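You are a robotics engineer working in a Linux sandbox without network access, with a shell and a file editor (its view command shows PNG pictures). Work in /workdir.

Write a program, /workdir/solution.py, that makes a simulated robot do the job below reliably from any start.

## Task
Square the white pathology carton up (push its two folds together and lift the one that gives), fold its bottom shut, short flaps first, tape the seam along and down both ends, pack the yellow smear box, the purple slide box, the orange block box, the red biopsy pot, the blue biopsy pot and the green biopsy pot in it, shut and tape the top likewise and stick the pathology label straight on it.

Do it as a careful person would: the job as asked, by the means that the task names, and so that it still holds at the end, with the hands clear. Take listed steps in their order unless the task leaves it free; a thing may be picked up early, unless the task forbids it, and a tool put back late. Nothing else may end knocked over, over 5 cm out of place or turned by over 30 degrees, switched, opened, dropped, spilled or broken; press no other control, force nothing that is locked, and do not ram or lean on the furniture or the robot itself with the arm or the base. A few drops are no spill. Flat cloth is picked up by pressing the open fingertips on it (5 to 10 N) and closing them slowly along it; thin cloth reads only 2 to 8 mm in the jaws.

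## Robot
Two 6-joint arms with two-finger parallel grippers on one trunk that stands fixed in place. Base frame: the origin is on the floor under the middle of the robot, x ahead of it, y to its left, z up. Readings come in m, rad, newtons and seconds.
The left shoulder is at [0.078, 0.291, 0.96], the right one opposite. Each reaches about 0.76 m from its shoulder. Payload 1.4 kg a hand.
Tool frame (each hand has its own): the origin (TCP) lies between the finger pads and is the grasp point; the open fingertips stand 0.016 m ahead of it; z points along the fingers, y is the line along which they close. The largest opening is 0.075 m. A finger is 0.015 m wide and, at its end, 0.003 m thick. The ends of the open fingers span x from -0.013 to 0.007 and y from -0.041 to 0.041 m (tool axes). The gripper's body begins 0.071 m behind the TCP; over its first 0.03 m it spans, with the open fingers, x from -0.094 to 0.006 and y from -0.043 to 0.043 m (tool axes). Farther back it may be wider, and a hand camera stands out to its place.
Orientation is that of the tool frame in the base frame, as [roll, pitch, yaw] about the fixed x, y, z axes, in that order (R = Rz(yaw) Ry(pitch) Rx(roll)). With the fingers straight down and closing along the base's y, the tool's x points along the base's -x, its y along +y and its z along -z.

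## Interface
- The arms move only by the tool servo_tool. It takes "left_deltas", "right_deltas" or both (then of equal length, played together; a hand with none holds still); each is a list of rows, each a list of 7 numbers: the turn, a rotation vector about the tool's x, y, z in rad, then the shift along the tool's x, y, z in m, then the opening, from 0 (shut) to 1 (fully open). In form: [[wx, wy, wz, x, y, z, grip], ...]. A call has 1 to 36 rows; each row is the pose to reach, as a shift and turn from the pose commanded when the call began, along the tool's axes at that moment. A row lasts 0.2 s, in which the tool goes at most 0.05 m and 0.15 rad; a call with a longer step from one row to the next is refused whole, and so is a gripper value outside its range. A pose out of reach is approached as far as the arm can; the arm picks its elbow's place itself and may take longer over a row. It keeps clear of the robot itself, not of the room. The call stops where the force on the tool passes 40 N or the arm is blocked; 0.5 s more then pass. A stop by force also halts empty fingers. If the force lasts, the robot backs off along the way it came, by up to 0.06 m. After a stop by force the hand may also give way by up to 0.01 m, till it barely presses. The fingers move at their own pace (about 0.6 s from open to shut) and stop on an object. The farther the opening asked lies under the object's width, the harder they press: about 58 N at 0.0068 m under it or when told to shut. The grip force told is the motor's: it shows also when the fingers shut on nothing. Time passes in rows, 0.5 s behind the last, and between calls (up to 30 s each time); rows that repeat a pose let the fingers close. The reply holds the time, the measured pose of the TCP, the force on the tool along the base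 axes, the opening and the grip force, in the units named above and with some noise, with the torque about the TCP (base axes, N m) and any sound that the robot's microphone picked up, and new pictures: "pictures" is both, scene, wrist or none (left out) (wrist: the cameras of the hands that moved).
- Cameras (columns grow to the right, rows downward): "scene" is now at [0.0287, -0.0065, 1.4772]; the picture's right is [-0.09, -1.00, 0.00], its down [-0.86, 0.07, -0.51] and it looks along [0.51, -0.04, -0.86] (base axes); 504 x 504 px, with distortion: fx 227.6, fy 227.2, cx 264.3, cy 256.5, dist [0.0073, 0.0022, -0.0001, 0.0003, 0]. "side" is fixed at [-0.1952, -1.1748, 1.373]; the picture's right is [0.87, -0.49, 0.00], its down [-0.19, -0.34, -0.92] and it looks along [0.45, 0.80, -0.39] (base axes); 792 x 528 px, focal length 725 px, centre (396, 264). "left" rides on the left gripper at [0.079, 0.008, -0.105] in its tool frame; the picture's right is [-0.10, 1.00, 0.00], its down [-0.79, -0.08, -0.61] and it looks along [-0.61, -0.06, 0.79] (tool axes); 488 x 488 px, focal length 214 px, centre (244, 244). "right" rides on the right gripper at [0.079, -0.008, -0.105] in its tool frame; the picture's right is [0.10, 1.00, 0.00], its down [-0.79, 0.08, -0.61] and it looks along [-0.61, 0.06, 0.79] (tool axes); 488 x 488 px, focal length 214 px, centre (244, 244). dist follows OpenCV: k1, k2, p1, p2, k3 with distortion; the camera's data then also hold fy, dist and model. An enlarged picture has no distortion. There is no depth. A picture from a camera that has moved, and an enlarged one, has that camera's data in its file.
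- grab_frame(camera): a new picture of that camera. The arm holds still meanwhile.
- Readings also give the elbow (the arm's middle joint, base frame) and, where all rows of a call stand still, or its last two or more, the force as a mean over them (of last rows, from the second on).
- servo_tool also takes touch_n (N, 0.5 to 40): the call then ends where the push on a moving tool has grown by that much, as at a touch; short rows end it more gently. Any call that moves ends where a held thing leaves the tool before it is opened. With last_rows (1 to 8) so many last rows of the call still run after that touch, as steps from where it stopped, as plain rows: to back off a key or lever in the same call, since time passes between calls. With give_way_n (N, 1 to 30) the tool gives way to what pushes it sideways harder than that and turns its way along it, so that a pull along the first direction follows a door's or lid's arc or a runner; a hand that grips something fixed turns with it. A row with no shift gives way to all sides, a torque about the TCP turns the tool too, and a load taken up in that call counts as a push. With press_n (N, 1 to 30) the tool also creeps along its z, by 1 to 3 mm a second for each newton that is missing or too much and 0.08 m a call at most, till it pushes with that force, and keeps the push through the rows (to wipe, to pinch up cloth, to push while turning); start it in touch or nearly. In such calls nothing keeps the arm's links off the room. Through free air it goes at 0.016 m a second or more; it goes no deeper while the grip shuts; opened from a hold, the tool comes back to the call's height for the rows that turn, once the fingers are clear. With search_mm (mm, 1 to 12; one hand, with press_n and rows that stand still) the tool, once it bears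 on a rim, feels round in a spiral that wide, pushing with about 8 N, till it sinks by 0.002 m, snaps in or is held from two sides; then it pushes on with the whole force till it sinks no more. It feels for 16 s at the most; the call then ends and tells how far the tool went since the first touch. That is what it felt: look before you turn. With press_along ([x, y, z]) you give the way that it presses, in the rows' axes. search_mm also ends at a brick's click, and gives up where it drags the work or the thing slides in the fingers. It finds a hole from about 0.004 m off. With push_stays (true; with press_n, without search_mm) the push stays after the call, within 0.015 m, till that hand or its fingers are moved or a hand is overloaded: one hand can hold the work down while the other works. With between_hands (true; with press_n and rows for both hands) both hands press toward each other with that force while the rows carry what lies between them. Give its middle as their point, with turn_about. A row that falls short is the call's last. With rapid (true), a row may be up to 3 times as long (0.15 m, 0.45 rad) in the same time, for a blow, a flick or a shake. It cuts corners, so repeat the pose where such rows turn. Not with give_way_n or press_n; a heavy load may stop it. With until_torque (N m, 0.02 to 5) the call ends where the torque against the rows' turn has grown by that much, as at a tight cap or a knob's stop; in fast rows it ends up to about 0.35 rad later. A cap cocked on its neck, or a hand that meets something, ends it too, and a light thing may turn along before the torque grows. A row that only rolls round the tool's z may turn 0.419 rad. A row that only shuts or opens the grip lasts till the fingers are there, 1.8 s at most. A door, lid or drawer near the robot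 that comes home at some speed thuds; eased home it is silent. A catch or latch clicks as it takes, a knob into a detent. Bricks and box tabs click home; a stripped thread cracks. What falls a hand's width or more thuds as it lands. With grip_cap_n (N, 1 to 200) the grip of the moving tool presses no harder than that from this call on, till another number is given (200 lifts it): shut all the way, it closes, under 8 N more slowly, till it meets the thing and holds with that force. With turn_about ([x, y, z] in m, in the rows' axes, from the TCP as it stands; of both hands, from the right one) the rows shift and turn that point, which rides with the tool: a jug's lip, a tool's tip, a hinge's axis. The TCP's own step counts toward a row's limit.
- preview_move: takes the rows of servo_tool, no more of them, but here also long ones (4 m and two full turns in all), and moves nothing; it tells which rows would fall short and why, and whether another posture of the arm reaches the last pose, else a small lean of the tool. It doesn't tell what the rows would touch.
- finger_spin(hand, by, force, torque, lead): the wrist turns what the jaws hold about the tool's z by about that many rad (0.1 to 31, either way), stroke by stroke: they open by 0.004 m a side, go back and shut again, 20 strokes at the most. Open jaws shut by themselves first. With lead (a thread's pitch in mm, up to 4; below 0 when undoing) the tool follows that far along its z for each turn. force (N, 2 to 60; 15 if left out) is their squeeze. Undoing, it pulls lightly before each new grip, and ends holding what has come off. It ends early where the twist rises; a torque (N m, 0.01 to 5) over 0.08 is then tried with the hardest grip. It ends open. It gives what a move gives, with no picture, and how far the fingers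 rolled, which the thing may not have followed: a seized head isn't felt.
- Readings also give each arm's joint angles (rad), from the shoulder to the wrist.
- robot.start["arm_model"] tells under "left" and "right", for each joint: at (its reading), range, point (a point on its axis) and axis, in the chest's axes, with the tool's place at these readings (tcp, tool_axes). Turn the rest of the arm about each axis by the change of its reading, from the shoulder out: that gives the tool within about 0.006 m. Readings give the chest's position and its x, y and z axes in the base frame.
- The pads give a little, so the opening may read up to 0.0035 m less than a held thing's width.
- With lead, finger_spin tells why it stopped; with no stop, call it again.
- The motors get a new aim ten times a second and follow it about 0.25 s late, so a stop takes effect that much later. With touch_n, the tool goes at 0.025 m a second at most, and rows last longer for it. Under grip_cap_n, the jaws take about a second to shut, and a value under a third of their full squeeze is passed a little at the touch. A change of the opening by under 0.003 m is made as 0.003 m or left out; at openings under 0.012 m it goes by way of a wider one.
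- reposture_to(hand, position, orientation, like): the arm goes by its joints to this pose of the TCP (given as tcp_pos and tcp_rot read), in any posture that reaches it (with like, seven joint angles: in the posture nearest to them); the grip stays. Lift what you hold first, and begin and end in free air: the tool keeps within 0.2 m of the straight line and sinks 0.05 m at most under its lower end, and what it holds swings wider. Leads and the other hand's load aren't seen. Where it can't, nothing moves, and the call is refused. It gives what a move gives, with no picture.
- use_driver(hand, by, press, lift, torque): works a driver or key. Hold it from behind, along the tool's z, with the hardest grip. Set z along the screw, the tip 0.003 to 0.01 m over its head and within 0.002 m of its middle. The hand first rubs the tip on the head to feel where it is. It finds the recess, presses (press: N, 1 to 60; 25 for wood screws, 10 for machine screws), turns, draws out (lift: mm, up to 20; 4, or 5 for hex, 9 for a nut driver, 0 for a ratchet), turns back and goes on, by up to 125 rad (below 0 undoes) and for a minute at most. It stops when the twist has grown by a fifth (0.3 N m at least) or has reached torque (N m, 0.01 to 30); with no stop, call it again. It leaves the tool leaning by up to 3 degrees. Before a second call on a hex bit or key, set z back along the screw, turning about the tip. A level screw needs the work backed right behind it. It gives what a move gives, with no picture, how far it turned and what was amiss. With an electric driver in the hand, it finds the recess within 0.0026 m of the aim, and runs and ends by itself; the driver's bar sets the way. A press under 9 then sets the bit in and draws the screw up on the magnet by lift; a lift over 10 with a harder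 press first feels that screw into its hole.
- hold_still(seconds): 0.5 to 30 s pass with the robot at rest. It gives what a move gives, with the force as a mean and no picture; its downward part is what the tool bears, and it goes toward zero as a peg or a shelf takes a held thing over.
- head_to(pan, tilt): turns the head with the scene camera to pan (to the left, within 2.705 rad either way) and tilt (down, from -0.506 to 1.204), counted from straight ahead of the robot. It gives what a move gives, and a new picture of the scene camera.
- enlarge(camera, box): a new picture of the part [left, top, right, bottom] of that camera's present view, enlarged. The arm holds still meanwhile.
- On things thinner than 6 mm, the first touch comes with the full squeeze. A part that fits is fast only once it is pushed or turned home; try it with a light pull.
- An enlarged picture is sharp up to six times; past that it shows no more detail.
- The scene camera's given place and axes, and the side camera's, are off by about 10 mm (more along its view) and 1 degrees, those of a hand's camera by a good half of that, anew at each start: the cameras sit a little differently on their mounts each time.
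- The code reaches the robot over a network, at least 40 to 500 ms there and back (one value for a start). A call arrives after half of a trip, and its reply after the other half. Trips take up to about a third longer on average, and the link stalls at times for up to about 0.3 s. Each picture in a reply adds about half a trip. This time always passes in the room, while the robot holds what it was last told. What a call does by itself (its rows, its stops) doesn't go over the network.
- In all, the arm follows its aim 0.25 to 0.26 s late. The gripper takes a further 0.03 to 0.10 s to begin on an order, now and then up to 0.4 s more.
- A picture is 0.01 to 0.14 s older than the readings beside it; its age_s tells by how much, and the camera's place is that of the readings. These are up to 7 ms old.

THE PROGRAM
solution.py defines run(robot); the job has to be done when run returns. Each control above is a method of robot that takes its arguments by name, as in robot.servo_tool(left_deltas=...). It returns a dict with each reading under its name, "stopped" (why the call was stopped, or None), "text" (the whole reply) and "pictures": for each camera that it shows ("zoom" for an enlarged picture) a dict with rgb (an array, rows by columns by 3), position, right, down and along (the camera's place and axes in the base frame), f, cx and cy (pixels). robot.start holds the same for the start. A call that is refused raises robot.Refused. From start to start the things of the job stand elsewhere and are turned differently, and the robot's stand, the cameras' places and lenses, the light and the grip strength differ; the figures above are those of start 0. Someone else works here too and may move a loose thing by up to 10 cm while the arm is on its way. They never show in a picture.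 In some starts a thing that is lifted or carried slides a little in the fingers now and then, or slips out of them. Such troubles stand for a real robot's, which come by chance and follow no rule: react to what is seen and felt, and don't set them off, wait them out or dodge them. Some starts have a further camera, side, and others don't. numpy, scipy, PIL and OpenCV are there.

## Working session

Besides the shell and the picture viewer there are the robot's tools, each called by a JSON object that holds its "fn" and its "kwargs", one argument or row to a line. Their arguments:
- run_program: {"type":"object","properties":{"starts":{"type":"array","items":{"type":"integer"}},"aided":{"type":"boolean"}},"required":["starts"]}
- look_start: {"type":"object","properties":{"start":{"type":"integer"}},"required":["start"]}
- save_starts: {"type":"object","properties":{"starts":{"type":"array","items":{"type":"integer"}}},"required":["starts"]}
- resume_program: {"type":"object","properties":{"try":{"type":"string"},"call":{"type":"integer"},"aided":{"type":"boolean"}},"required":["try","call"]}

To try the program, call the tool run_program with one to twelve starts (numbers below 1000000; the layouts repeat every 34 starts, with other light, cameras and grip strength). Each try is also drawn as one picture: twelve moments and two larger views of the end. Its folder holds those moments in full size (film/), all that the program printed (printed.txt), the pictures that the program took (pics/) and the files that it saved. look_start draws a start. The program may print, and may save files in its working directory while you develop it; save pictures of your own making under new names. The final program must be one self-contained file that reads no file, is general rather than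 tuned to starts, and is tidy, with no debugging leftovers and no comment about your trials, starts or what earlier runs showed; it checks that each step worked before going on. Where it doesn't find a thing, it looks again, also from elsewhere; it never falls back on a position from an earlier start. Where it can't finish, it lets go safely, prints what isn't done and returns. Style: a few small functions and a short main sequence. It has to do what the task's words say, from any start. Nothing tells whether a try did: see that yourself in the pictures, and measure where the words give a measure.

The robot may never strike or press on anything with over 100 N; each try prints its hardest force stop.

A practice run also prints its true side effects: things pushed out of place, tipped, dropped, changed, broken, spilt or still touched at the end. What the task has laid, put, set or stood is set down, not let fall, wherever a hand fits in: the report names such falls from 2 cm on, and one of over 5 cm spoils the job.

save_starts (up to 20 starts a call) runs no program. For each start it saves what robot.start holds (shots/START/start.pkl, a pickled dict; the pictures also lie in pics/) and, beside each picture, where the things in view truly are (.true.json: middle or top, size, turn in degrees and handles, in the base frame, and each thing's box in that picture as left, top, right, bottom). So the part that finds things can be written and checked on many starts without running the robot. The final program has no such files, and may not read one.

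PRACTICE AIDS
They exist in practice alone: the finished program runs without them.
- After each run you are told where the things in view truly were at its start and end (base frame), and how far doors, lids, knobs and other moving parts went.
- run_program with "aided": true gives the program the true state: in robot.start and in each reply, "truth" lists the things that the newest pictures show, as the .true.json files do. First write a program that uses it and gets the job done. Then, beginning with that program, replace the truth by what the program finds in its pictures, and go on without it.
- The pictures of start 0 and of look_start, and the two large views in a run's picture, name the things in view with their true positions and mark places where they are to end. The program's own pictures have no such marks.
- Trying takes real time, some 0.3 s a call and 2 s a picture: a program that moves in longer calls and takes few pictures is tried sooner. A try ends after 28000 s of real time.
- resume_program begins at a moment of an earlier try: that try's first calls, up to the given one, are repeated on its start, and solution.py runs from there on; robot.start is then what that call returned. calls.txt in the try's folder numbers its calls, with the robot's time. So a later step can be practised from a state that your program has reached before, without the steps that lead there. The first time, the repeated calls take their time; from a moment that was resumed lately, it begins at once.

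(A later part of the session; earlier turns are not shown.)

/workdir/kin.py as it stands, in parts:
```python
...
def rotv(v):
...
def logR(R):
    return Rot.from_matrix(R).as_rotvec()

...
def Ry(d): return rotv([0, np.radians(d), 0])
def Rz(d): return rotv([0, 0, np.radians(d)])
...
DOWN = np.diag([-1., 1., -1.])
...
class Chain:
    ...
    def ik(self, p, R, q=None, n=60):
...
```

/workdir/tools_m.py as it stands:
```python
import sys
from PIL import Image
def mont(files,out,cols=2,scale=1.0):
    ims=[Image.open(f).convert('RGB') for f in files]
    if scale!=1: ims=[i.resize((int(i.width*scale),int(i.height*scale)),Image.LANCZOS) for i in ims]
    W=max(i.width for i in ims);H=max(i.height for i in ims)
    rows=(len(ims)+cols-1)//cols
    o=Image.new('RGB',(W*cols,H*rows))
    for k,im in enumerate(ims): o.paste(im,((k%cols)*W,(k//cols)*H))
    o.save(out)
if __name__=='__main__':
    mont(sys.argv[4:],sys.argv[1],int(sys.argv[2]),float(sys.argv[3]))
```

{"fn": "run_program", "kwargs": {
  "starts": [0]
}}

```text
start 0: the program ran to its end; ended at 8 s after 7 calls; force stops 0; side effects: none; picture: runs/004_start0/film.png
truly, at the start (base frame, m): yellow smear box middle [0.5, 0.395, 0.755], turned -170.0 degrees; white pathology carton inside top [0.472, 0.003, 0.818], turned -83.0 degrees; purple slide box middle [0.525, 0.227, 0.759], turned -169.0 degrees; orange block box middle [0.513, 0.311, 0.761], turned -175.0 degrees; red biopsy pot middle [0.431, 0.213, 0.765], turned -172.0 degrees; blue biopsy pot middle [0.419, 0.297, 0.765], turned -172.0 degrees; green biopsy pot middle [0.406, 0.381, 0.765], turned -172.0 degrees; pathology label middle [0.476, -0.505, 0.815], turned -110.0 degrees; white pathology carton front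 bottom flap middle [0.428, -0.002, 0.742], turned to 0.0 degrees (shut 90.0, open 0.0); white pathology carton left bottom flap middle [0.428, 0.033, 0.748], turned to 0.0 degrees (shut 90.0, open 0.0); white pathology carton back bottom flap middle [0.445, -0.151, 0.751], turned to 0.0 degrees (shut 90.0, open 0.0); white pathology carton right bottom flap middle [0.453, -0.185, 0.744], turned to -0.0 degrees (shut 90.0, open 0.0); white pathology carton left wall middle [0.512, 0.043, 0.748], turned to 2.0 degrees (shut 90.0, open 0.0); specimen tray middle [0.473, 0.305, 0.746], turned -172.0 degrees; white pathology carton back wall middle [0.533, -0.141, 0.751], turned to 178.0 degrees (shut 90.0, open 0.0); white pathology carton right wall middle [0.537, -0.176, 0.744], turned to 2.0 degrees (shut 90.0, open 0.0)
truly, at the end (base frame, m): yellow smear box middle [0.5, 0.395, 0.755], turned -170.0 degrees; white pathology carton inside top [0.472, 0.003, 0.818], turned -83.0 degrees; purple slide box middle [0.525, 0.227, 0.759], turned -169.0 degrees; orange block box middle [0.513, 0.311, 0.761], turned -175.0 degrees; red biopsy pot middle [0.431, 0.213, 0.765], turned -172.0 degrees; blue biopsy pot middle [0.419, 0.297, 0.765], turned -172.0 degrees; green biopsy pot middle [0.406, 0.381, 0.765], turned -172.0 degrees; pathology label middle [0.476, -0.505, 0.815], turned -110.0 degrees; label feeder middle [0.5, -0.514, 0.777], turned -110.0 degrees; specimen tray middle [0.473, 0.305, 0.746], turned -172.0 degrees
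truly, parts that move: white pathology carton front bottom flap turns from 90 (shut) to 0 (open) degrees: 0 at the start, 0 to 0 on the way, 0 at the end; white pathology carton left bottom flap turns from 90 (shut) to 0 (open) degrees: 0 at the start, 0 to 0 on the way, 0 at the end; white pathology carton back bottom flap turns from 90 (shut) to 0 (open) degrees: 0 at the start, 0 to 0 on the way, 0 at the end; white pathology carton right bottom flap turns from 90 (shut) to 0 (open) degrees: -0 at the start, -0 to -0 on the way, -0 at the end; white pathology carton left wall turns from 90 (shut) to 0 (open) degrees: 2 at the start, 2 to 2 on the way, 2 at the end; white pathology carton back wall turns from 90 (shut) to 0 (open) degrees: 178 at the start, 178 to 178 on the way, 178 at the end; white pathology carton right wall turns from 90 (shut) to 0 (open) degrees: 2 at the start, 2 to 2 on the way, 2 at the end; white pathology carton left top flap turns from 90 (shut) to 0 (open) degrees: 0 at the start, 0 to 0 on the way, 0 at the end
/workdir/runs/004_start0 ['.link', 'solution.py', 'printed.txt', 'pics']
{'stopped': None, 'text': 'every row is in reach', 'every row is in reach': '', 'pictures': {}}
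{'stopped': None, 'text': 'right hand would fall short: row 1 (row 1: joint 4 at its end (1 is at the shoulder); short by 0.47 m and 0.0 rad; no clear posture reaches the last pose from here)', 'right hand would fall short': 'row 1 (row 1: joint 4 at its end (1 is at the shoulder); short by 0.47 m and 0.0 rad; no clear posture reaches the last pose from here)', 'pictures': {}}
time: 2.5
left_tcp_pos: [0.2872, 0.1745, 1.0047]
left_tcp_rot: [3.142, 0.016, 3.133]
left_force: [0.1, 1.0, 0.2]
left_ft_torque: [-0.01, -0.01, -0.02]
left_gripper_width: 0.075
left_grip_force: 0.0
left_joint angles: [0.438, 0.093, 0.0, 1.628, 1.407, 1.578, 0.429]
left_elbow: [0.0999, 0.281, 1.2229]
right_tcp_pos: [0.2486, -0.5523, 0.9992]
right_tcp_rot: [-3.119, 0.017, 2.211]
right_force: [-5.2, 6.5, -5.1]
right_ft_torque: [-0.21, 0.04, -0.1]
right_gripper_width: 0.075
right_grip_force: 0.1
right_joint angles: [-0.918, 0.326, 0.0, 1.367, 1.433, 1.593, 0.012]
right_elbow: [0.1231, -0.3832, 1.2101]
chest position: [0.0001, -0.0001, 0.96]
chest axes: [[1.0, -0.0002, 0.0], [0.0002, 1.0, 0.0], [0.0, 0.0, 1.0]]
head pan, tilt: [-0.087, 1.038]
[0.2476, 0.5519, 1.001] [3.119, 0.02, -2.22]
time: 5.7
left_tcp_pos: [0.2468, 0.5505, 1.0011]
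left_tcp_rot: [3.124, 0.014, -2.227]
left_force: [-5.4, -7.2, -5.0]
left_mean force: [-5.64, -7.41, -5.09]
left_ft_torque: [0.18, 0.01, 0.1]
left_gripper_width: 0.075
left_grip_force: 0.0
left_joint angles: [-0.92, 0.319, 0.0, 1.368, 1.442, 1.588, -0.005]
left_elbow: [0.1218, 0.3821, 1.211]
right_tcp_pos: [0.2481, -0.5517, 0.9994]
right_tcp_rot: [-3.126, 0.014, 2.223]
right_force: [-4.0, 6.1, -4.7]
right_mean force: [-4.47, 6.21, -4.84]
right_ft_torque: [-0.16, -0.02, -0.13]
right_gripper_width: 0.075
right_grip_force: 0.0
right_joint angles: [-0.92, 0.326, 0.0, 1.365, 1.436, 1.587, -0.002]
right_elbow: [0.1231, -0.3832, 1.2101]
right joints allow a turn about the tool's z of: [2.094, -2.094]
chest position: [0.0001, -0.0001, 0.96]
chest axes: [[1.0, 0.0, 0.0], [0.0, 1.0, 0.0], [0.0, 0.0, 1.0]]
head pan, tilt: [-0.087, 1.038]
```

```bash
cd /workdir; ls runs/004_start0/pics; python3 tools_m.py v/a.png 2 1.5 runs/004_start0/pics/006_scene.png runs/004_start0/pics/007_zoom.png || true
```

```text
000_left.json
000_left.png
000_right.json
000_right.png
000_scene.json
000_scene.png
000_side.json
000_side.png
007_scene.json
007_scene.png
008_zoom.json
008_zoom.png
Traceback (most recent call last):
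  File "/workdir/tools_m.py", line 12, in <module>
    mont(sys.argv[4:],sys.argv[1],int(sys.argv[2]),float(sys.argv[3]))
    ~~~~^^^^^^^^^^^^^^^^^^^^^^^^^^^^^^^^^^^^^^^^^^^^^^^^^^^^^^^^^^^^^^
  File "/workdir/tools_m.py", line 4, in mont
    ims=[Image.open(f).convert('RGB') for f in files]
         ~~~~~~~~~~^^^
    fp = builtins.open(filename, "rb")
FileNotFoundError: [Errno 2] No such file or directory: 'runs/004_start0/pics/006_scene.png'
```

```bash
cd /workdir; python3 tools_m.py v/a.png 2 1.3 runs/004_start0/pics/007_scene.png runs/004_start0/pics/008_zoom.png; cat runs/004_start0/calls.txt
```

```text
1 0.2 s preview_move
2 0.5 s preview_move
3 2.5 s reposture_to
4 4.4 s reposture_to
5 5.7 s servo_tool
6 7.1 s head_to
7 7.5 s enlarge
```

View /workdir/v/a.png

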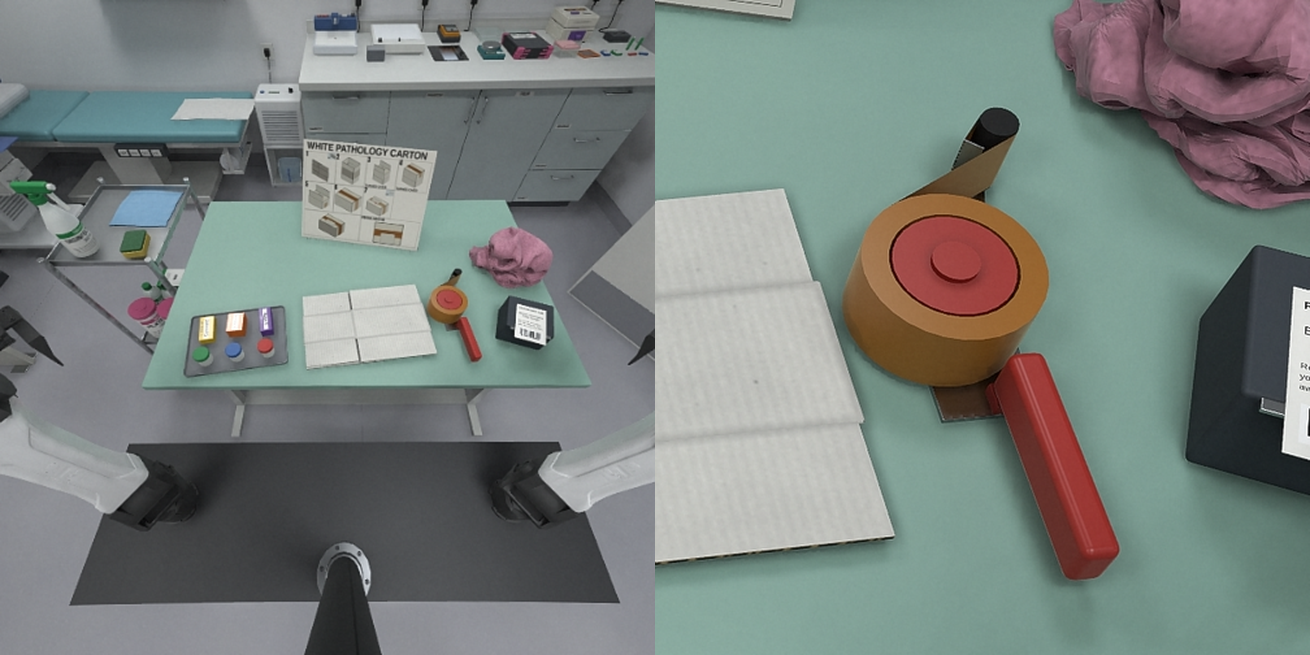

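```bash
cd /workdir; cat > mot.py <<'E'
from kin import *

HANDS = ('left', 'right')

class Arm:
    def __init__(self, name, start):
        self.name = name
        self.chain = Chain(start['arm_model'][name], np.array(start['chest position']))
        self.read(start)
        self.grip = 1.0
        self.resync()
    def read(self, reply):
        n = self.name
        self.pos = np.array(reply[n + '_tcp_pos'])
        self.rot = Rot.from_euler('xyz', reply[n + '_tcp_rot']).as_matrix()
        self.q = np.array(reply[n + '_joint angles'])[Chain.USED]
        self.force = np.array(reply.get(n + '_mean force', reply[n + '_force']))
        self.torque = np.array(reply[n + '_ft_torque'])
        self.width = reply[n + '_gripper_width']
    def resync(self):
        self.p, self.R = self.pos.copy(), self.rot.copy()

class Bot:
    def __init__(self, robot):
        self.robot = robot
        self.arm = {h: Arm(h, robot.start) for h in HANDS}
        self.last = robot.start
    def call(self, name, **kw):
        reply = getattr(self.robot, name)(**kw)
        if 'left_tcp_pos' in reply:
            for a in self.arm.values():
                a.read(reply)
            self.last = reply
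        return reply
    def place(self, h, p, R):
        a = self.arm[h]
        self.call('reposture_to', hand=h, position=list(map(float, p)), orientation=Rot.from_matrix(R).as_euler('xyz').tolist())
        a.p, a.R = np.array(p, float), R
    def play(self, rows, **kw):
        n = max(map(len, rows.values()))
        rows = {h: r + r[-1:] * (n - len(r)) for h, r in rows.items()}
        for i in range(0, n, 36):
            args = {}
            for h, r in rows.items():
                a = self.arm[h]
                args[h + '_deltas'] = [[*map(float, logR(a.R.T @ R)), *map(float, a.R.T @ (p - a.p)), float(g)] for p, R, g in r[i:i + 36]]
            reply = self.call('servo_tool', **args, **kw)
            for h, r in rows.items():
                a = self.arm[h]
                a.p, a.R, a.grip = r[i:i + 36][-1]
                if reply['stopped']:
                    a.resync()
            if reply['stopped']:
                break
        return reply
    def rows(self, paths, v=0.15, w=0.6):
        """paths: hand -> waypoints (p, R, grip), None for unchanged; the hands reach their n-th waypoints together."""
        cur = {h: (self.arm[h].p, self.arm[h].R, self.arm[h].grip) for h in paths}
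        out = {h: [] for h in paths}
        for k in range(max(map(len, paths.values()))):
            nxt = {h: tuple(c if x is None else x for c, x in zip(cur[h], (tuple(w_[min(k, len(w_) - 1)]) + (None, None))[:3])) for h, w_ in paths.items()}
            n = 1
            for h in paths:
                n = max(n, np.linalg.norm(nxt[h][0] - cur[h][0]) / (0.2 * min(v, 0.24)), np.linalg.norm(logR(cur[h][1].T @ nxt[h][1])) / (0.2 * min(w, 0.72)))
            n = int(np.ceil(n - 1e-6))
            for h in paths:
                (p0, R0, _), (p1, R1, g) = cur[h], nxt[h]
                p1 = np.asarray(p1, float)
                r = logR(R0.T @ R1)
                out[h] += [(p0 + (p1 - p0) * t, R0 @ rotv(r * t), g) for t in np.arange(1, n + 1) / n]
                cur[h] = out[h][-1]
        return out
    def move(self, paths, v=0.15, w=0.6, **kw):
        return self.play(self.rows(paths, v, w), **kw)
    def go(self, h, p=None, R=None, g=None, **kw):
        return self.move({h: [(p, R, g)]}, **kw)
E
cat > dev.py <<'E'
import os, pickle, time, json
from PIL import Image
from mot import *
np.set_printoptions(precision=3, suppress=True, linewidth=200)
def project(pic, P):
    d = np.atleast_2d(P) - pic['position']
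    x, y, z = d @ pic['right'], d @ pic['down'], d @ pic['along']
    return np.c_[pic['cx'] + pic['f'] * x / z, pic['cy'] + pic.get('fy', pic['f']) * y / z]
class Dev:
    def __init__(self, b):
        self.b = b; self.n = 0; self.cams = {}
        for c, p in b.robot.start['pictures'].items(): self.cams[c] = p
        self.T = {}
        self.upd(b.robot.start)
    def upd(self, r):
        for t in r.get('truth', []) or []:
            self.T[t['name'].replace('white pathology carton', 'C')] = t
        self.fresh = [t['name'].replace('white pathology carton', 'C') for t in r.get('truth', []) or []]
    def peek(self, name, P=(0.45, 0, 0.85), size=0.5, cam='side'):
        if cam not in self.cams:
            self.cams[cam] = self.b.call('grab_frame', camera=cam)['pictures'][cam]
        pic = self.cams[cam]
        P = np.array(P, float)
        u, v = project(pic, P)[0]
        H, W = pic['rgb'].shape[:2]
        h = min(size / 2 * pic['f'] / ((P - pic['position']) @ pic['along']), W / 2 - 1); hv = h * H / W
        u = np.clip(u, h, W - h); v = np.clip(v, hv, H - hv)
        r = self.b.call('enlarge', camera=cam, box=[int(u - h), int(v - hv), int(u + h), int(v + hv)])
        self.upd(r)
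        self.save(name, r['pictures']['zoom'])
        return r
    def save(self, name, pic):
        Image.fromarray(pic['rgb']).save(f'p{self.n:02d}_{name}.png')
        pickle.dump(pic, open(f'p{self.n:02d}_{name}.pkl', 'wb')); self.n += 1
    def grab(self, name, cam):
        r = self.b.call('grab_frame', camera=cam); self.upd(r); self.cams[cam] = r['pictures'][cam]
        self.save(name, r['pictures'][cam]); return r
    def angles(self):
        return ' '.join(f"{''.join(w[0] for w in k.split()[1:])}={self.T[k]['now']:.0f}" for k in sorted(self.fresh) if 'now' in self.T[k])
    def st(self, tag, hands=HANDS):
        s = tag
        for h in hands:
            a = self.b.arm[h]
            s += f" | {h[0]} {a.pos} e{(a.pos - a.p) * 1000} r{np.degrees(logR(a.rot @ a.R.T)).round(1)} F{a.force.round(0)}".replace('0.', '.').replace('  ', ' ')
        print(s, self.b.last['stopped'] or '')
E
cat > solution.py <<'E'
import sys
sys.path.insert(0,'/workdir')
from dev import *
def run(robot):
    b=Bot(robot); d=Dev(b)
    b.place('left',[0.25,0.5,1.0],Rz(50)@DOWN)
    b.place('right',[0.30,-0.3,1.0],DOWN)
    G=np.array([0.50,-0.31,0.77])
    for k,(p,R) in enumerate([([0.50,-0.31,0.90],DOWN),([0.56,-0.31,0.87],Ry(-10)@DOWN),([0.55,-0.24,0.85],Rz(-60)@Ry(-10)@DOWN),([0.56,-0.34,0.85],Rz(70)@Ry(-10)@DOWN),([0.43,-0.31,0.85],Ry(-25)@DOWN)]):
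        q,e=b.arm['right'].chain.ik(np.array(p),R); print(q,e)
        b.go('right',p,R); d.st('v',['right'])
        r=d.grab('w','right')
        d.peek('wz',[0.55,-0.32,0.77],0.22,'right')
    b.go('right',[0.3,-0.4,1.0],DOWN)
    d.grab('s','scene')
    d.peek('g',G,0.32,'scene')
    d.peek('g',[0.56,-0.32,0.77],0.16,'scene')
    d.peek('g',[0.56,-0.32,0.77],0.16,'side')
    print(d.T.keys())
E
cat > sheet.sh <<'E'
#!/bin/bash
# sheet.sh [glob] [cols] [scale]: montage of newest run's p*.png
d=$(ls -d /workdir/runs/* | sort -V | tail -1); cd $d; python3 /workdir/tools_m.py /workdir/v/a.png ${2:-3} ${3:-0.66} $(ls ${1:-p*}.png); echo $d; ls ${1:-p*}.png | tr '\n' ' '
E
chmod +x sheet.sh
```

```text
(no output)
```

{"fn": "run_program", "kwargs": {
  "starts": [0],
  "aided": true
}}

```text
start 0: the program ran to its end; ended at 28 s after 22 calls; force stops 0; side effects: none; picture: runs/005_start0/film.png
truly, at the start (base frame, m): yellow smear box middle [0.5, 0.395, 0.755], turned -170.0 degrees; white pathology carton inside top [0.472, 0.003, 0.818], turned -83.0 degrees; purple slide box middle [0.525, 0.227, 0.759], turned -169.0 degrees; orange block box middle [0.513, 0.311, 0.761], turned -175.0 degrees; red biopsy pot middle [0.431, 0.213, 0.765], turned -172.0 degrees; blue biopsy pot middle [0.419, 0.297, 0.765], turned -172.0 degrees; green biopsy pot middle [0.406, 0.381, 0.765], turned -172.0 degrees; pathology label middle [0.476, -0.505, 0.815], turned -110.0 degrees; white pathology carton front bottom flap middle [0.428, -0.002, 0.742], turned to 0.0 degrees (shut 90.0, open 0.0); white pathology carton left bottom flap middle [0.428, 0.033, 0.748], turned to 0.0 degrees (shut 90.0, open 0.0); white pathology carton back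 bottom flap middle [0.445, -0.151, 0.751], turned to 0.0 degrees (shut 90.0, open 0.0); white pathology carton right bottom flap middle [0.453, -0.185, 0.744], turned to -0.0 degrees (shut 90.0, open 0.0); white pathology carton left wall middle [0.512, 0.043, 0.748], turned to 2.0 degrees (shut 90.0, open 0.0); specimen tray middle [0.473, 0.305, 0.746], turned -172.0 degrees; white pathology carton back wall middle [0.533, -0.141, 0.751], turned to 178.0 degrees (shut 90.0, open 0.0); white pathology carton right wall middle [0.537, -0.176, 0.744], turned to 2.0 degrees (shut 90.0, open 0.0)
truly, at the end (base frame, m): yellow smear box middle [0.5, 0.395, 0.755], turned -170.0 degrees; white pathology carton inside top [0.472, 0.003, 0.818], turned -83.0 degrees; purple slide box middle [0.525, 0.227, 0.759], turned -169.0 degrees; orange block box middle [0.513, 0.311, 0.761], turned -175.0 degrees; red biopsy pot middle [0.431, 0.213, 0.765], turned -172.0 degrees; blue biopsy pot middle [0.419, 0.297, 0.765], turned -172.0 degrees; green biopsy pot middle [0.406, 0.381, 0.765], turned -172.0 degrees; pathology label middle [0.476, -0.505, 0.815], turned -110.0 degrees; label feeder middle [0.5, -0.514, 0.777], turned -110.0 degrees; red tape gun middle [0.541, -0.325, 0.769], turned 6.0 degrees; white pathology carton right bottom flap middle [0.453, -0.185, 0.744], turned to -0.0 degrees (shut 90.0, open 0.0); white pathology carton back bottom flap middle [0.445, -0.151, 0.751], turned to 0.0 degrees (shut 90.0, open 0.0); specimen tray middle [0.473, 0.305, 0.746], turned -172.0 degrees; white pathology carton right wall middle [0.537, -0.176, 0.744], turned to 2.0 degrees (shut 90.0, open 0.0); white pathology carton back wall middle [0.533, -0.141, 0.751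], turned to 178.0 degrees (shut 90.0, open 0.0)
truly, parts that move: white pathology carton front bottom flap turns from 90 (shut) to 0 (open) degrees: 0 at the start, 0 to 0 on the way, 0 at the end; white pathology carton left bottom flap turns from 90 (shut) to 0 (open) degrees: 0 at the start, 0 to 0 on the way, 0 at the end; white pathology carton back bottom flap turns from 90 (shut) to 0 (open) degrees: 0 at the start, 0 to 0 on the way, 0 at the end; white pathology carton right bottom flap turns from 90 (shut) to 0 (open) degrees: -0 at the start, -0 to -0 on the way, -0 at the end; white pathology carton left wall turns from 90 (shut) to 0 (open) degrees: 2 at the start, 2 to 2 on the way, 2 at the end; white pathology carton back wall turns from 90 (shut) to 0 (open) degrees: 178 at the start, 178 to 178 on the way, 178 at the end; white pathology carton right wall turns from 90 (shut) to 0 (open) degrees: 2 at the start, 2 to 2 on the way, 2 at the end; white pathology carton back top flap turns from 90 (shut) to 0 (open) degrees: 0 at the start, 0 to 0 on the way, 0 at the end
[-0.02   0.938  0.777  1.427  1.571 -0.02 ] 3.018910185401543e-06
v | r [ .505 -.308 .904] e[4.9 2.1 3.9] r[-1. -2.3 -.2] F[-14.  1. -4.] 
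[-0.019  1.063  0.645  1.259  1.568 -0.019] 3.5958173712745276e-06
v | r [ .549 -.309 .877] e[-11.2  1.1  7.5] r[-.9 1.6 -.3] F[-17.  1. -2.] 
[0.095 0.998 0.844 1.226 1.729 1.137] 1.485955101345031e-06
v | r [ .55 -.24  .843] e[ .3 . -6.7] r[1.1 .7 2.3] F[11. . 1.] 
[-0.052  1.054  0.739  1.298  1.404 -1.269] 9.61285934139132e-07
v | r [ .564 -.34  .86 ] e[ 4.2 .2 1.1] r[-1. -1.7 -2.2] F[-16.  1. -1.] 
[-0.029  0.272  2.071  0.363  1.559 -0.026] 1.1589409569744463e-07
v | r [ .423 -.309 .842] e[-6.7 .6 -8.4] r[.6 2.9 2.2] F[1. -3. -1.] 
dict_keys(['yellow smear box', 'C inside', 'purple slide box', 'orange block box', 'red biopsy pot', 'blue biopsy pot', 'green biopsy pot', 'pathology label', 'C front bottom flap', 'C left bottom flap', 'C back bottom flap', 'C right bottom flap', 'C left wall', 'specimen tray', 'C back wall', 'C right wall', 'red tape gun', 'label feeder', 'C back top flap', 'C right top flap', 'pink patient top'])
```

```bash
cd /workdir; ./sheet.sh "p*_[wg][z.]*" 3 1 2>/dev/null; cd runs/005*; python3 /workdir/tools_m.py /workdir/v/a.png 3 1 p*_wz.png p00_w.png p11* p12* 
```

```text
/workdir/runs/005_start0
p01_wz.png p03_wz.png p05_wz.png p07_wz.png p09_wz.png Traceback (most recent call last):
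  File "/workdir/tools_m.py", line 12, in <module>
    mont(sys.argv[4:],sys.argv[1],int(sys.argv[2]),float(sys.argv[3]))
    ~~~~^^^^^^^^^^^^^^^^^^^^^^^^^^^^^^^^^^^^^^^^^^^^^^^^^^^^^^^^^^^^^^
  File "/workdir/tools_m.py", line 4, in mont
    ims=[Image.open(f).convert('RGB') for f in files]
         ~~~~~~~~~~^^^
    raise UnidentifiedImageError(msg)
PIL.UnidentifiedImageError: cannot identify image file 'p11_g.pkl'
```

View /workdir/v/a.png

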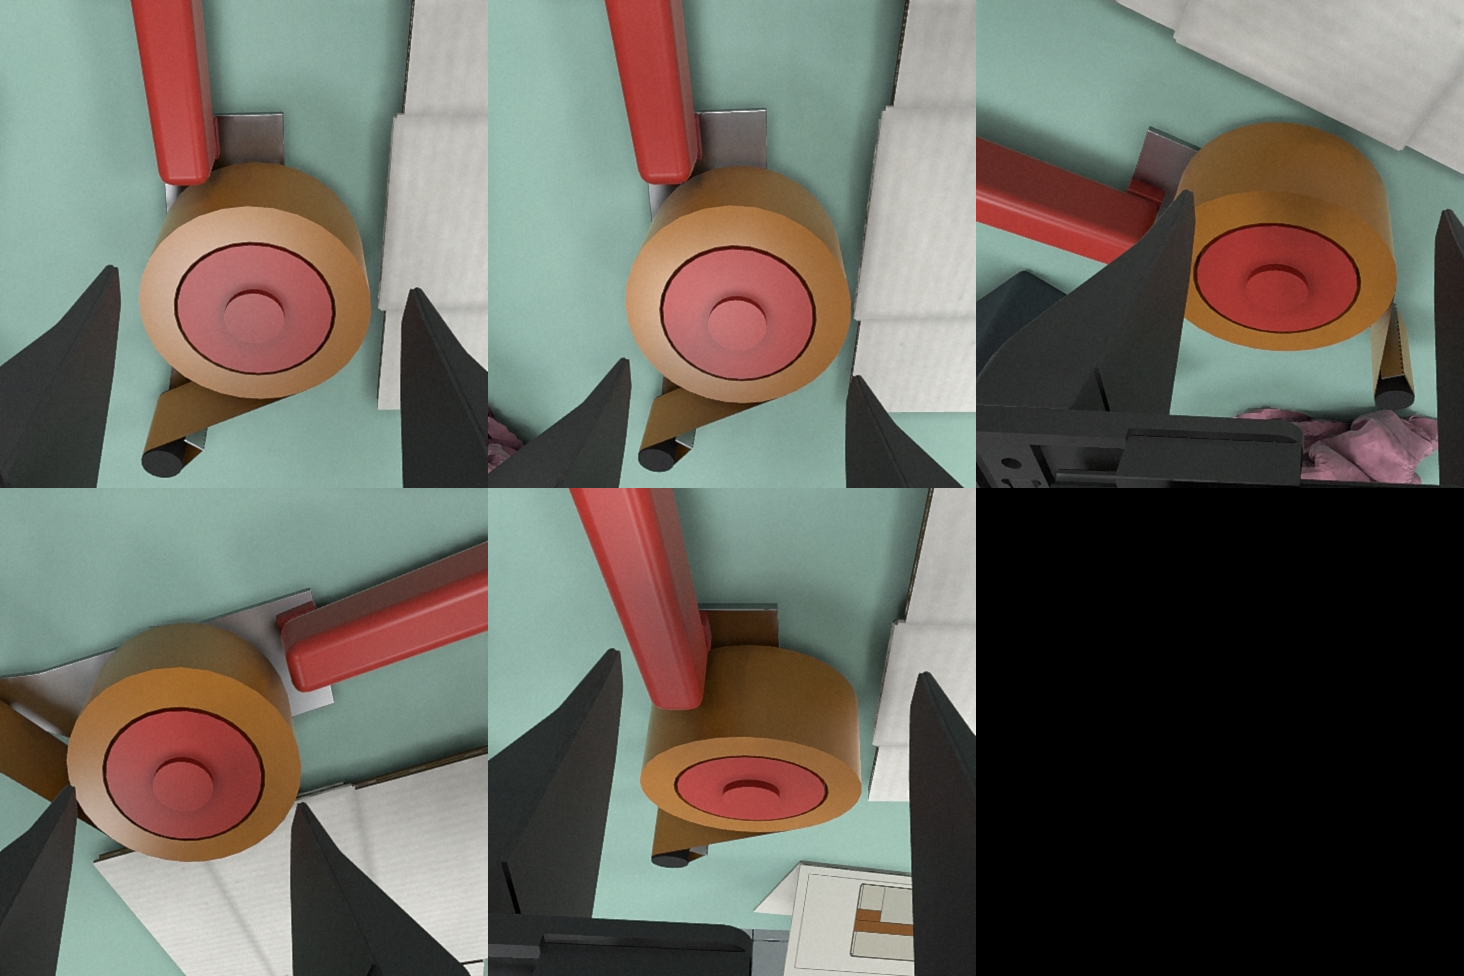

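```bash
cd /workdir; cat > /tmp/r.py <<'E'
import sys; sys.path.insert(0,'/workdir')
from dev import *
import cv2
def ortho(pic,c,z,size,n=700,yaw=0):
    s=np.linspace(size/2,-size/2,n)
    X,Y=np.meshgrid(s,s,indexing='ij')
    P=np.c_[X.ravel(),Y.ravel(),np.zeros(n*n)]@Rz(yaw).T+[c[0],c[1],z]
    uv=project(pic,P).reshape(n,n,2).astype(np.float32)
    im=cv2.remap(pic['rgb'],uv[...,0],uv[...,1],cv2.INTER_CUBIC)
    for k in np.arange(-0.3,0.3,0.02):
        i=int((size/2-k)/size*n)
        if 0<=i<n:
            im[i,::4]=0; im[::4,i]=0
            cv2.putText(im,f'{k*1000:.0f}',(2,i),0,0.4,(0,0,255)); cv2.putText(im,f'{k*1000:.0f}',(i,12),0,0.4,(0,0,255))
    return im
if __name__=='__main__':
    D='runs/005_start0/'
    a=ortho(pickle.load(open(D+'p11_g.pkl','rb')),[0.52,-0.32],0.793,0.32,800,6)
    b=ortho(pickle.load(open(D+'p12_g.pkl','rb')),[0.62,-0.32],0.793,0.10,800,6)
    Image.fromarray(np.hstack([a,b])).save('v/a.png')
E
python3 /tmp/r.py; python3 tools_m.py v/b.png 2 1 runs/005_start0/p13_g.png runs/005_start0/p12_g.png; ls runs/005_start0/pics | tail -5
```

```text
024_zoom.png
025_zoom.json
025_zoom.png
026_zoom.json
026_zoom.png
```

View /workdir/v/a.png

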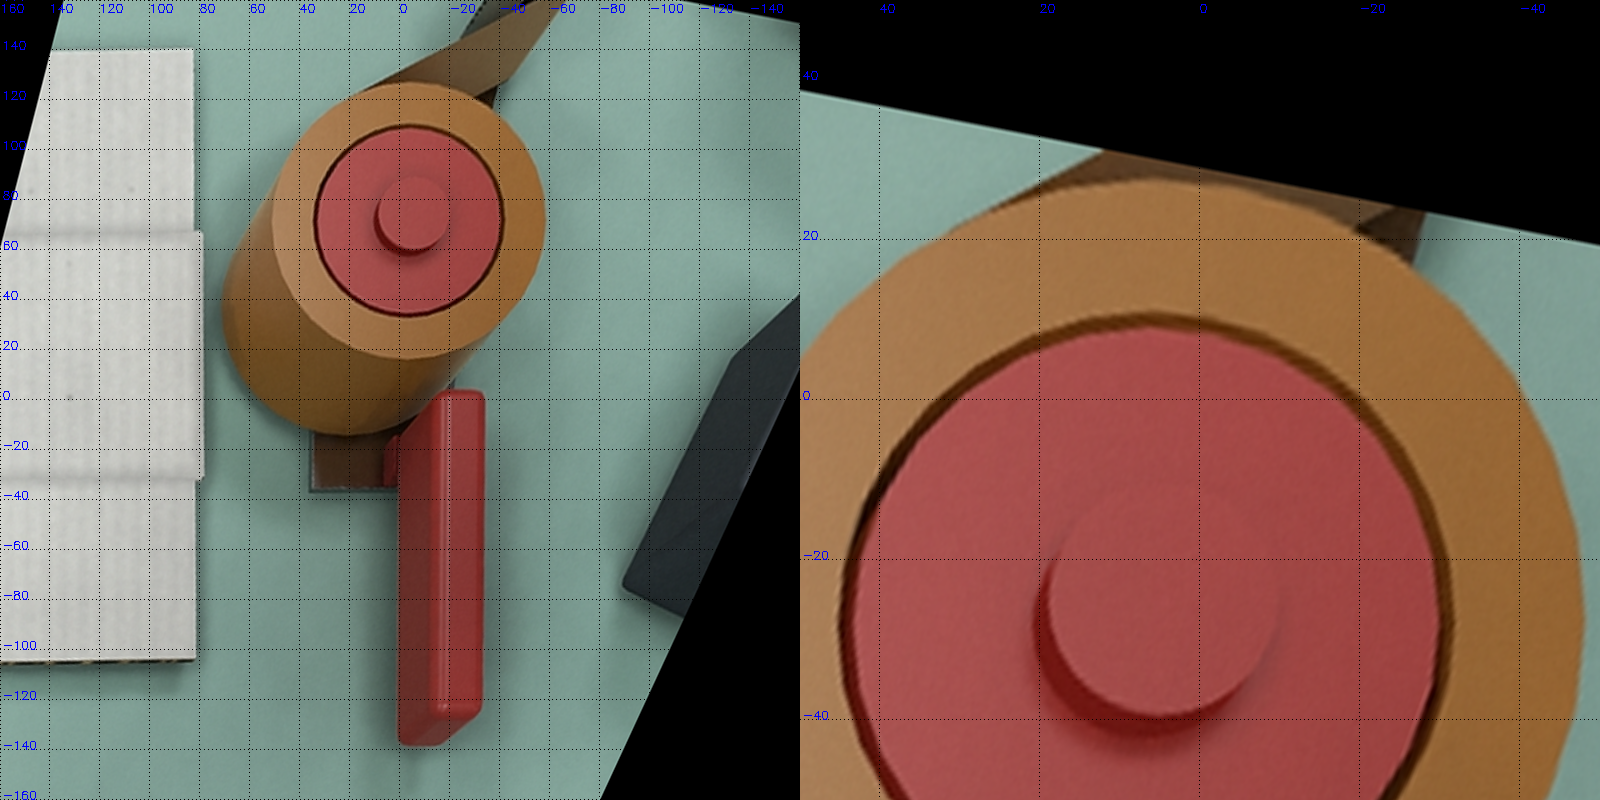

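View /workdir/v/b.png

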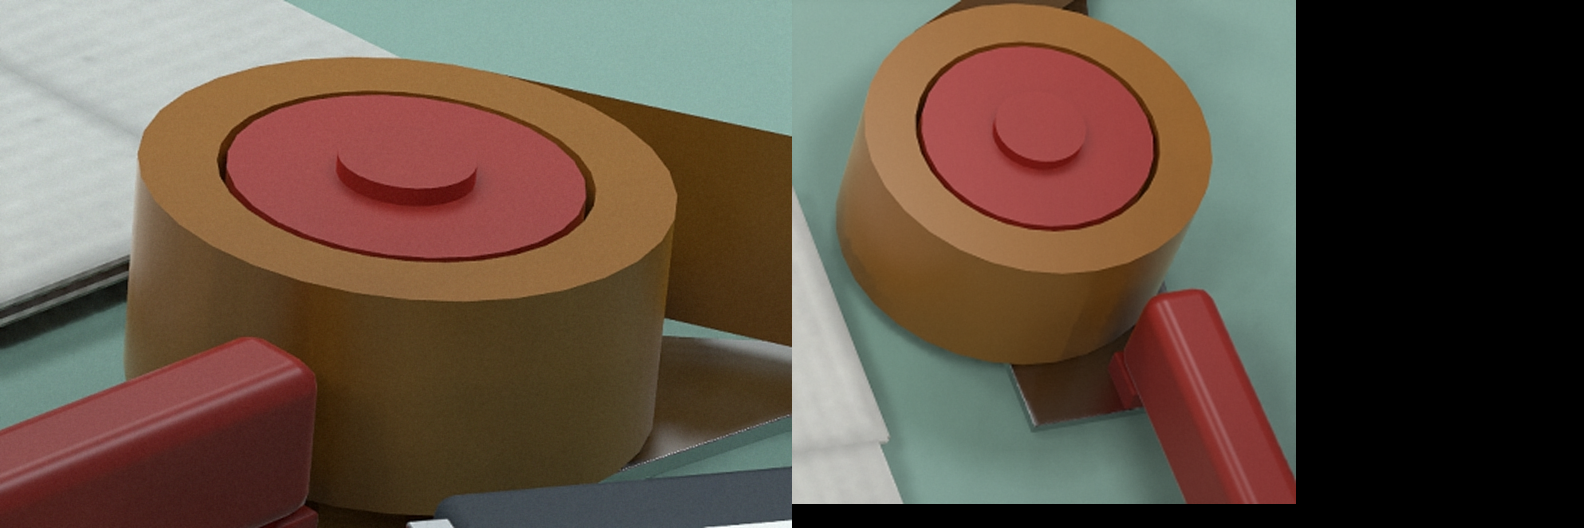

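```bash
cd /workdir; python3 - <<'E'
from PIL import Image, ImageDraw
import pickle
o=Image.new('RGB',(1584,6*176))
for i in range(34):
    im=Image.open(f'shots/{i}/pics/000_side.png').resize((264,176)); ImageDraw.Draw(im).text((3,3),str(i),fill=(255,255,0),font_size=20)
    o.paste(im,((i%6)*264,(i//6)*176))
o.save('v/a.png')
import json
for i in range(34):
    for c in ['scene','side','left','right']:
        for x in json.load(open(f'shots/{i}/pics/000_{c}.true.json'))['things']:
            if 'gun' in x['name'] and c=='scene' or ('feeder' in x['name'] and i<12): print(i,c,x)
E
```

```text
18 scene {'name': 'red tape gun', 'centre': [0.481, -0.274, 0.769], 'size': [0.307, 0.125, 0.058], 'yaw': -6.0, 'tilt': 0, 'foot_top_z': [0.74, 0.798], 'handles': [[0.387, -0.282, 0.769]], 'box': [320, 254, 356, 312]}
```

View /workdir/v/a.png

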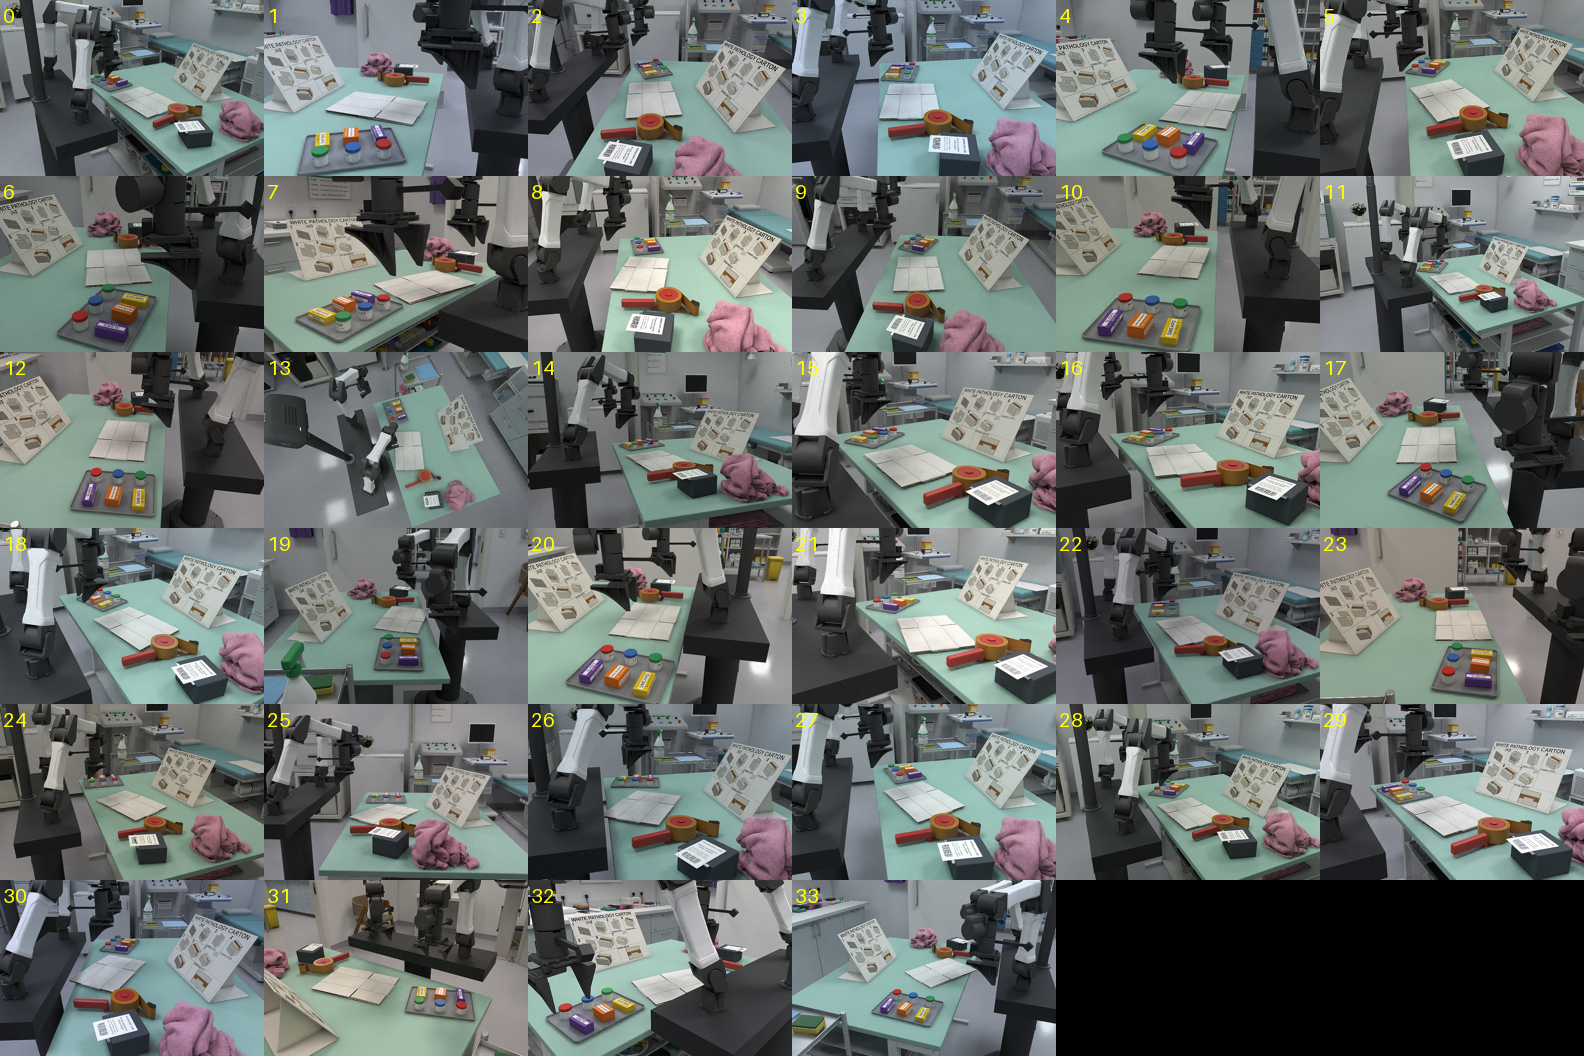

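```bash
cd /workdir
cat > solution.py <<'E'
import sys
sys.path.insert(0,'/workdir')
from dev import *
def run(robot):
    b=Bot(robot); d=Dev(b)
    t=d.T['C inside']; yaw=t['yaw']; M=Rz(yaw); X,Y,Z=M.T
    c=np.array(t['top']); c[2]=0.74; c+=0.045*Y
    RL=Rz(yaw+90)@Ry(-10)@DOWN; RR=RL
    pl=c-0.13*X+0.016*Z; pr=c+0.28*X+0.016*Z
    b.place('right',pr+0.15*Z,RR); b.place('left',pl+0.15*Z,RL)
    b.move({'left':[(pl+0.02*Z,RL,0)],'right':[(pr+0.02*Z,RR,0)]}); d.st('above')
    for dz in (0.01,0.0,-0.005,-0.01,-0.02,-0.003):
        b.move({'left':[(pl+dz*Z,)],'right':[(pr+dz*Z,)]},v=0.03); d.st(f'dz{dz}')
    d.peek('a',c+0.07*X+0.05*Z,0.6); print(d.angles())
    for k in range(6):
        s=0.02+0.01*k
        b.move({'left':[(pl+0.025*X+0.001*Z,)],'right':[(pr-s*X+0.001*Z,)]},v=0.03); d.st(f's{s}')
        if k%2:
            d.peek('a',c+0.07*X+0.05*Z,0.6); print(d.angles())
E
```

```text
(no output)
```

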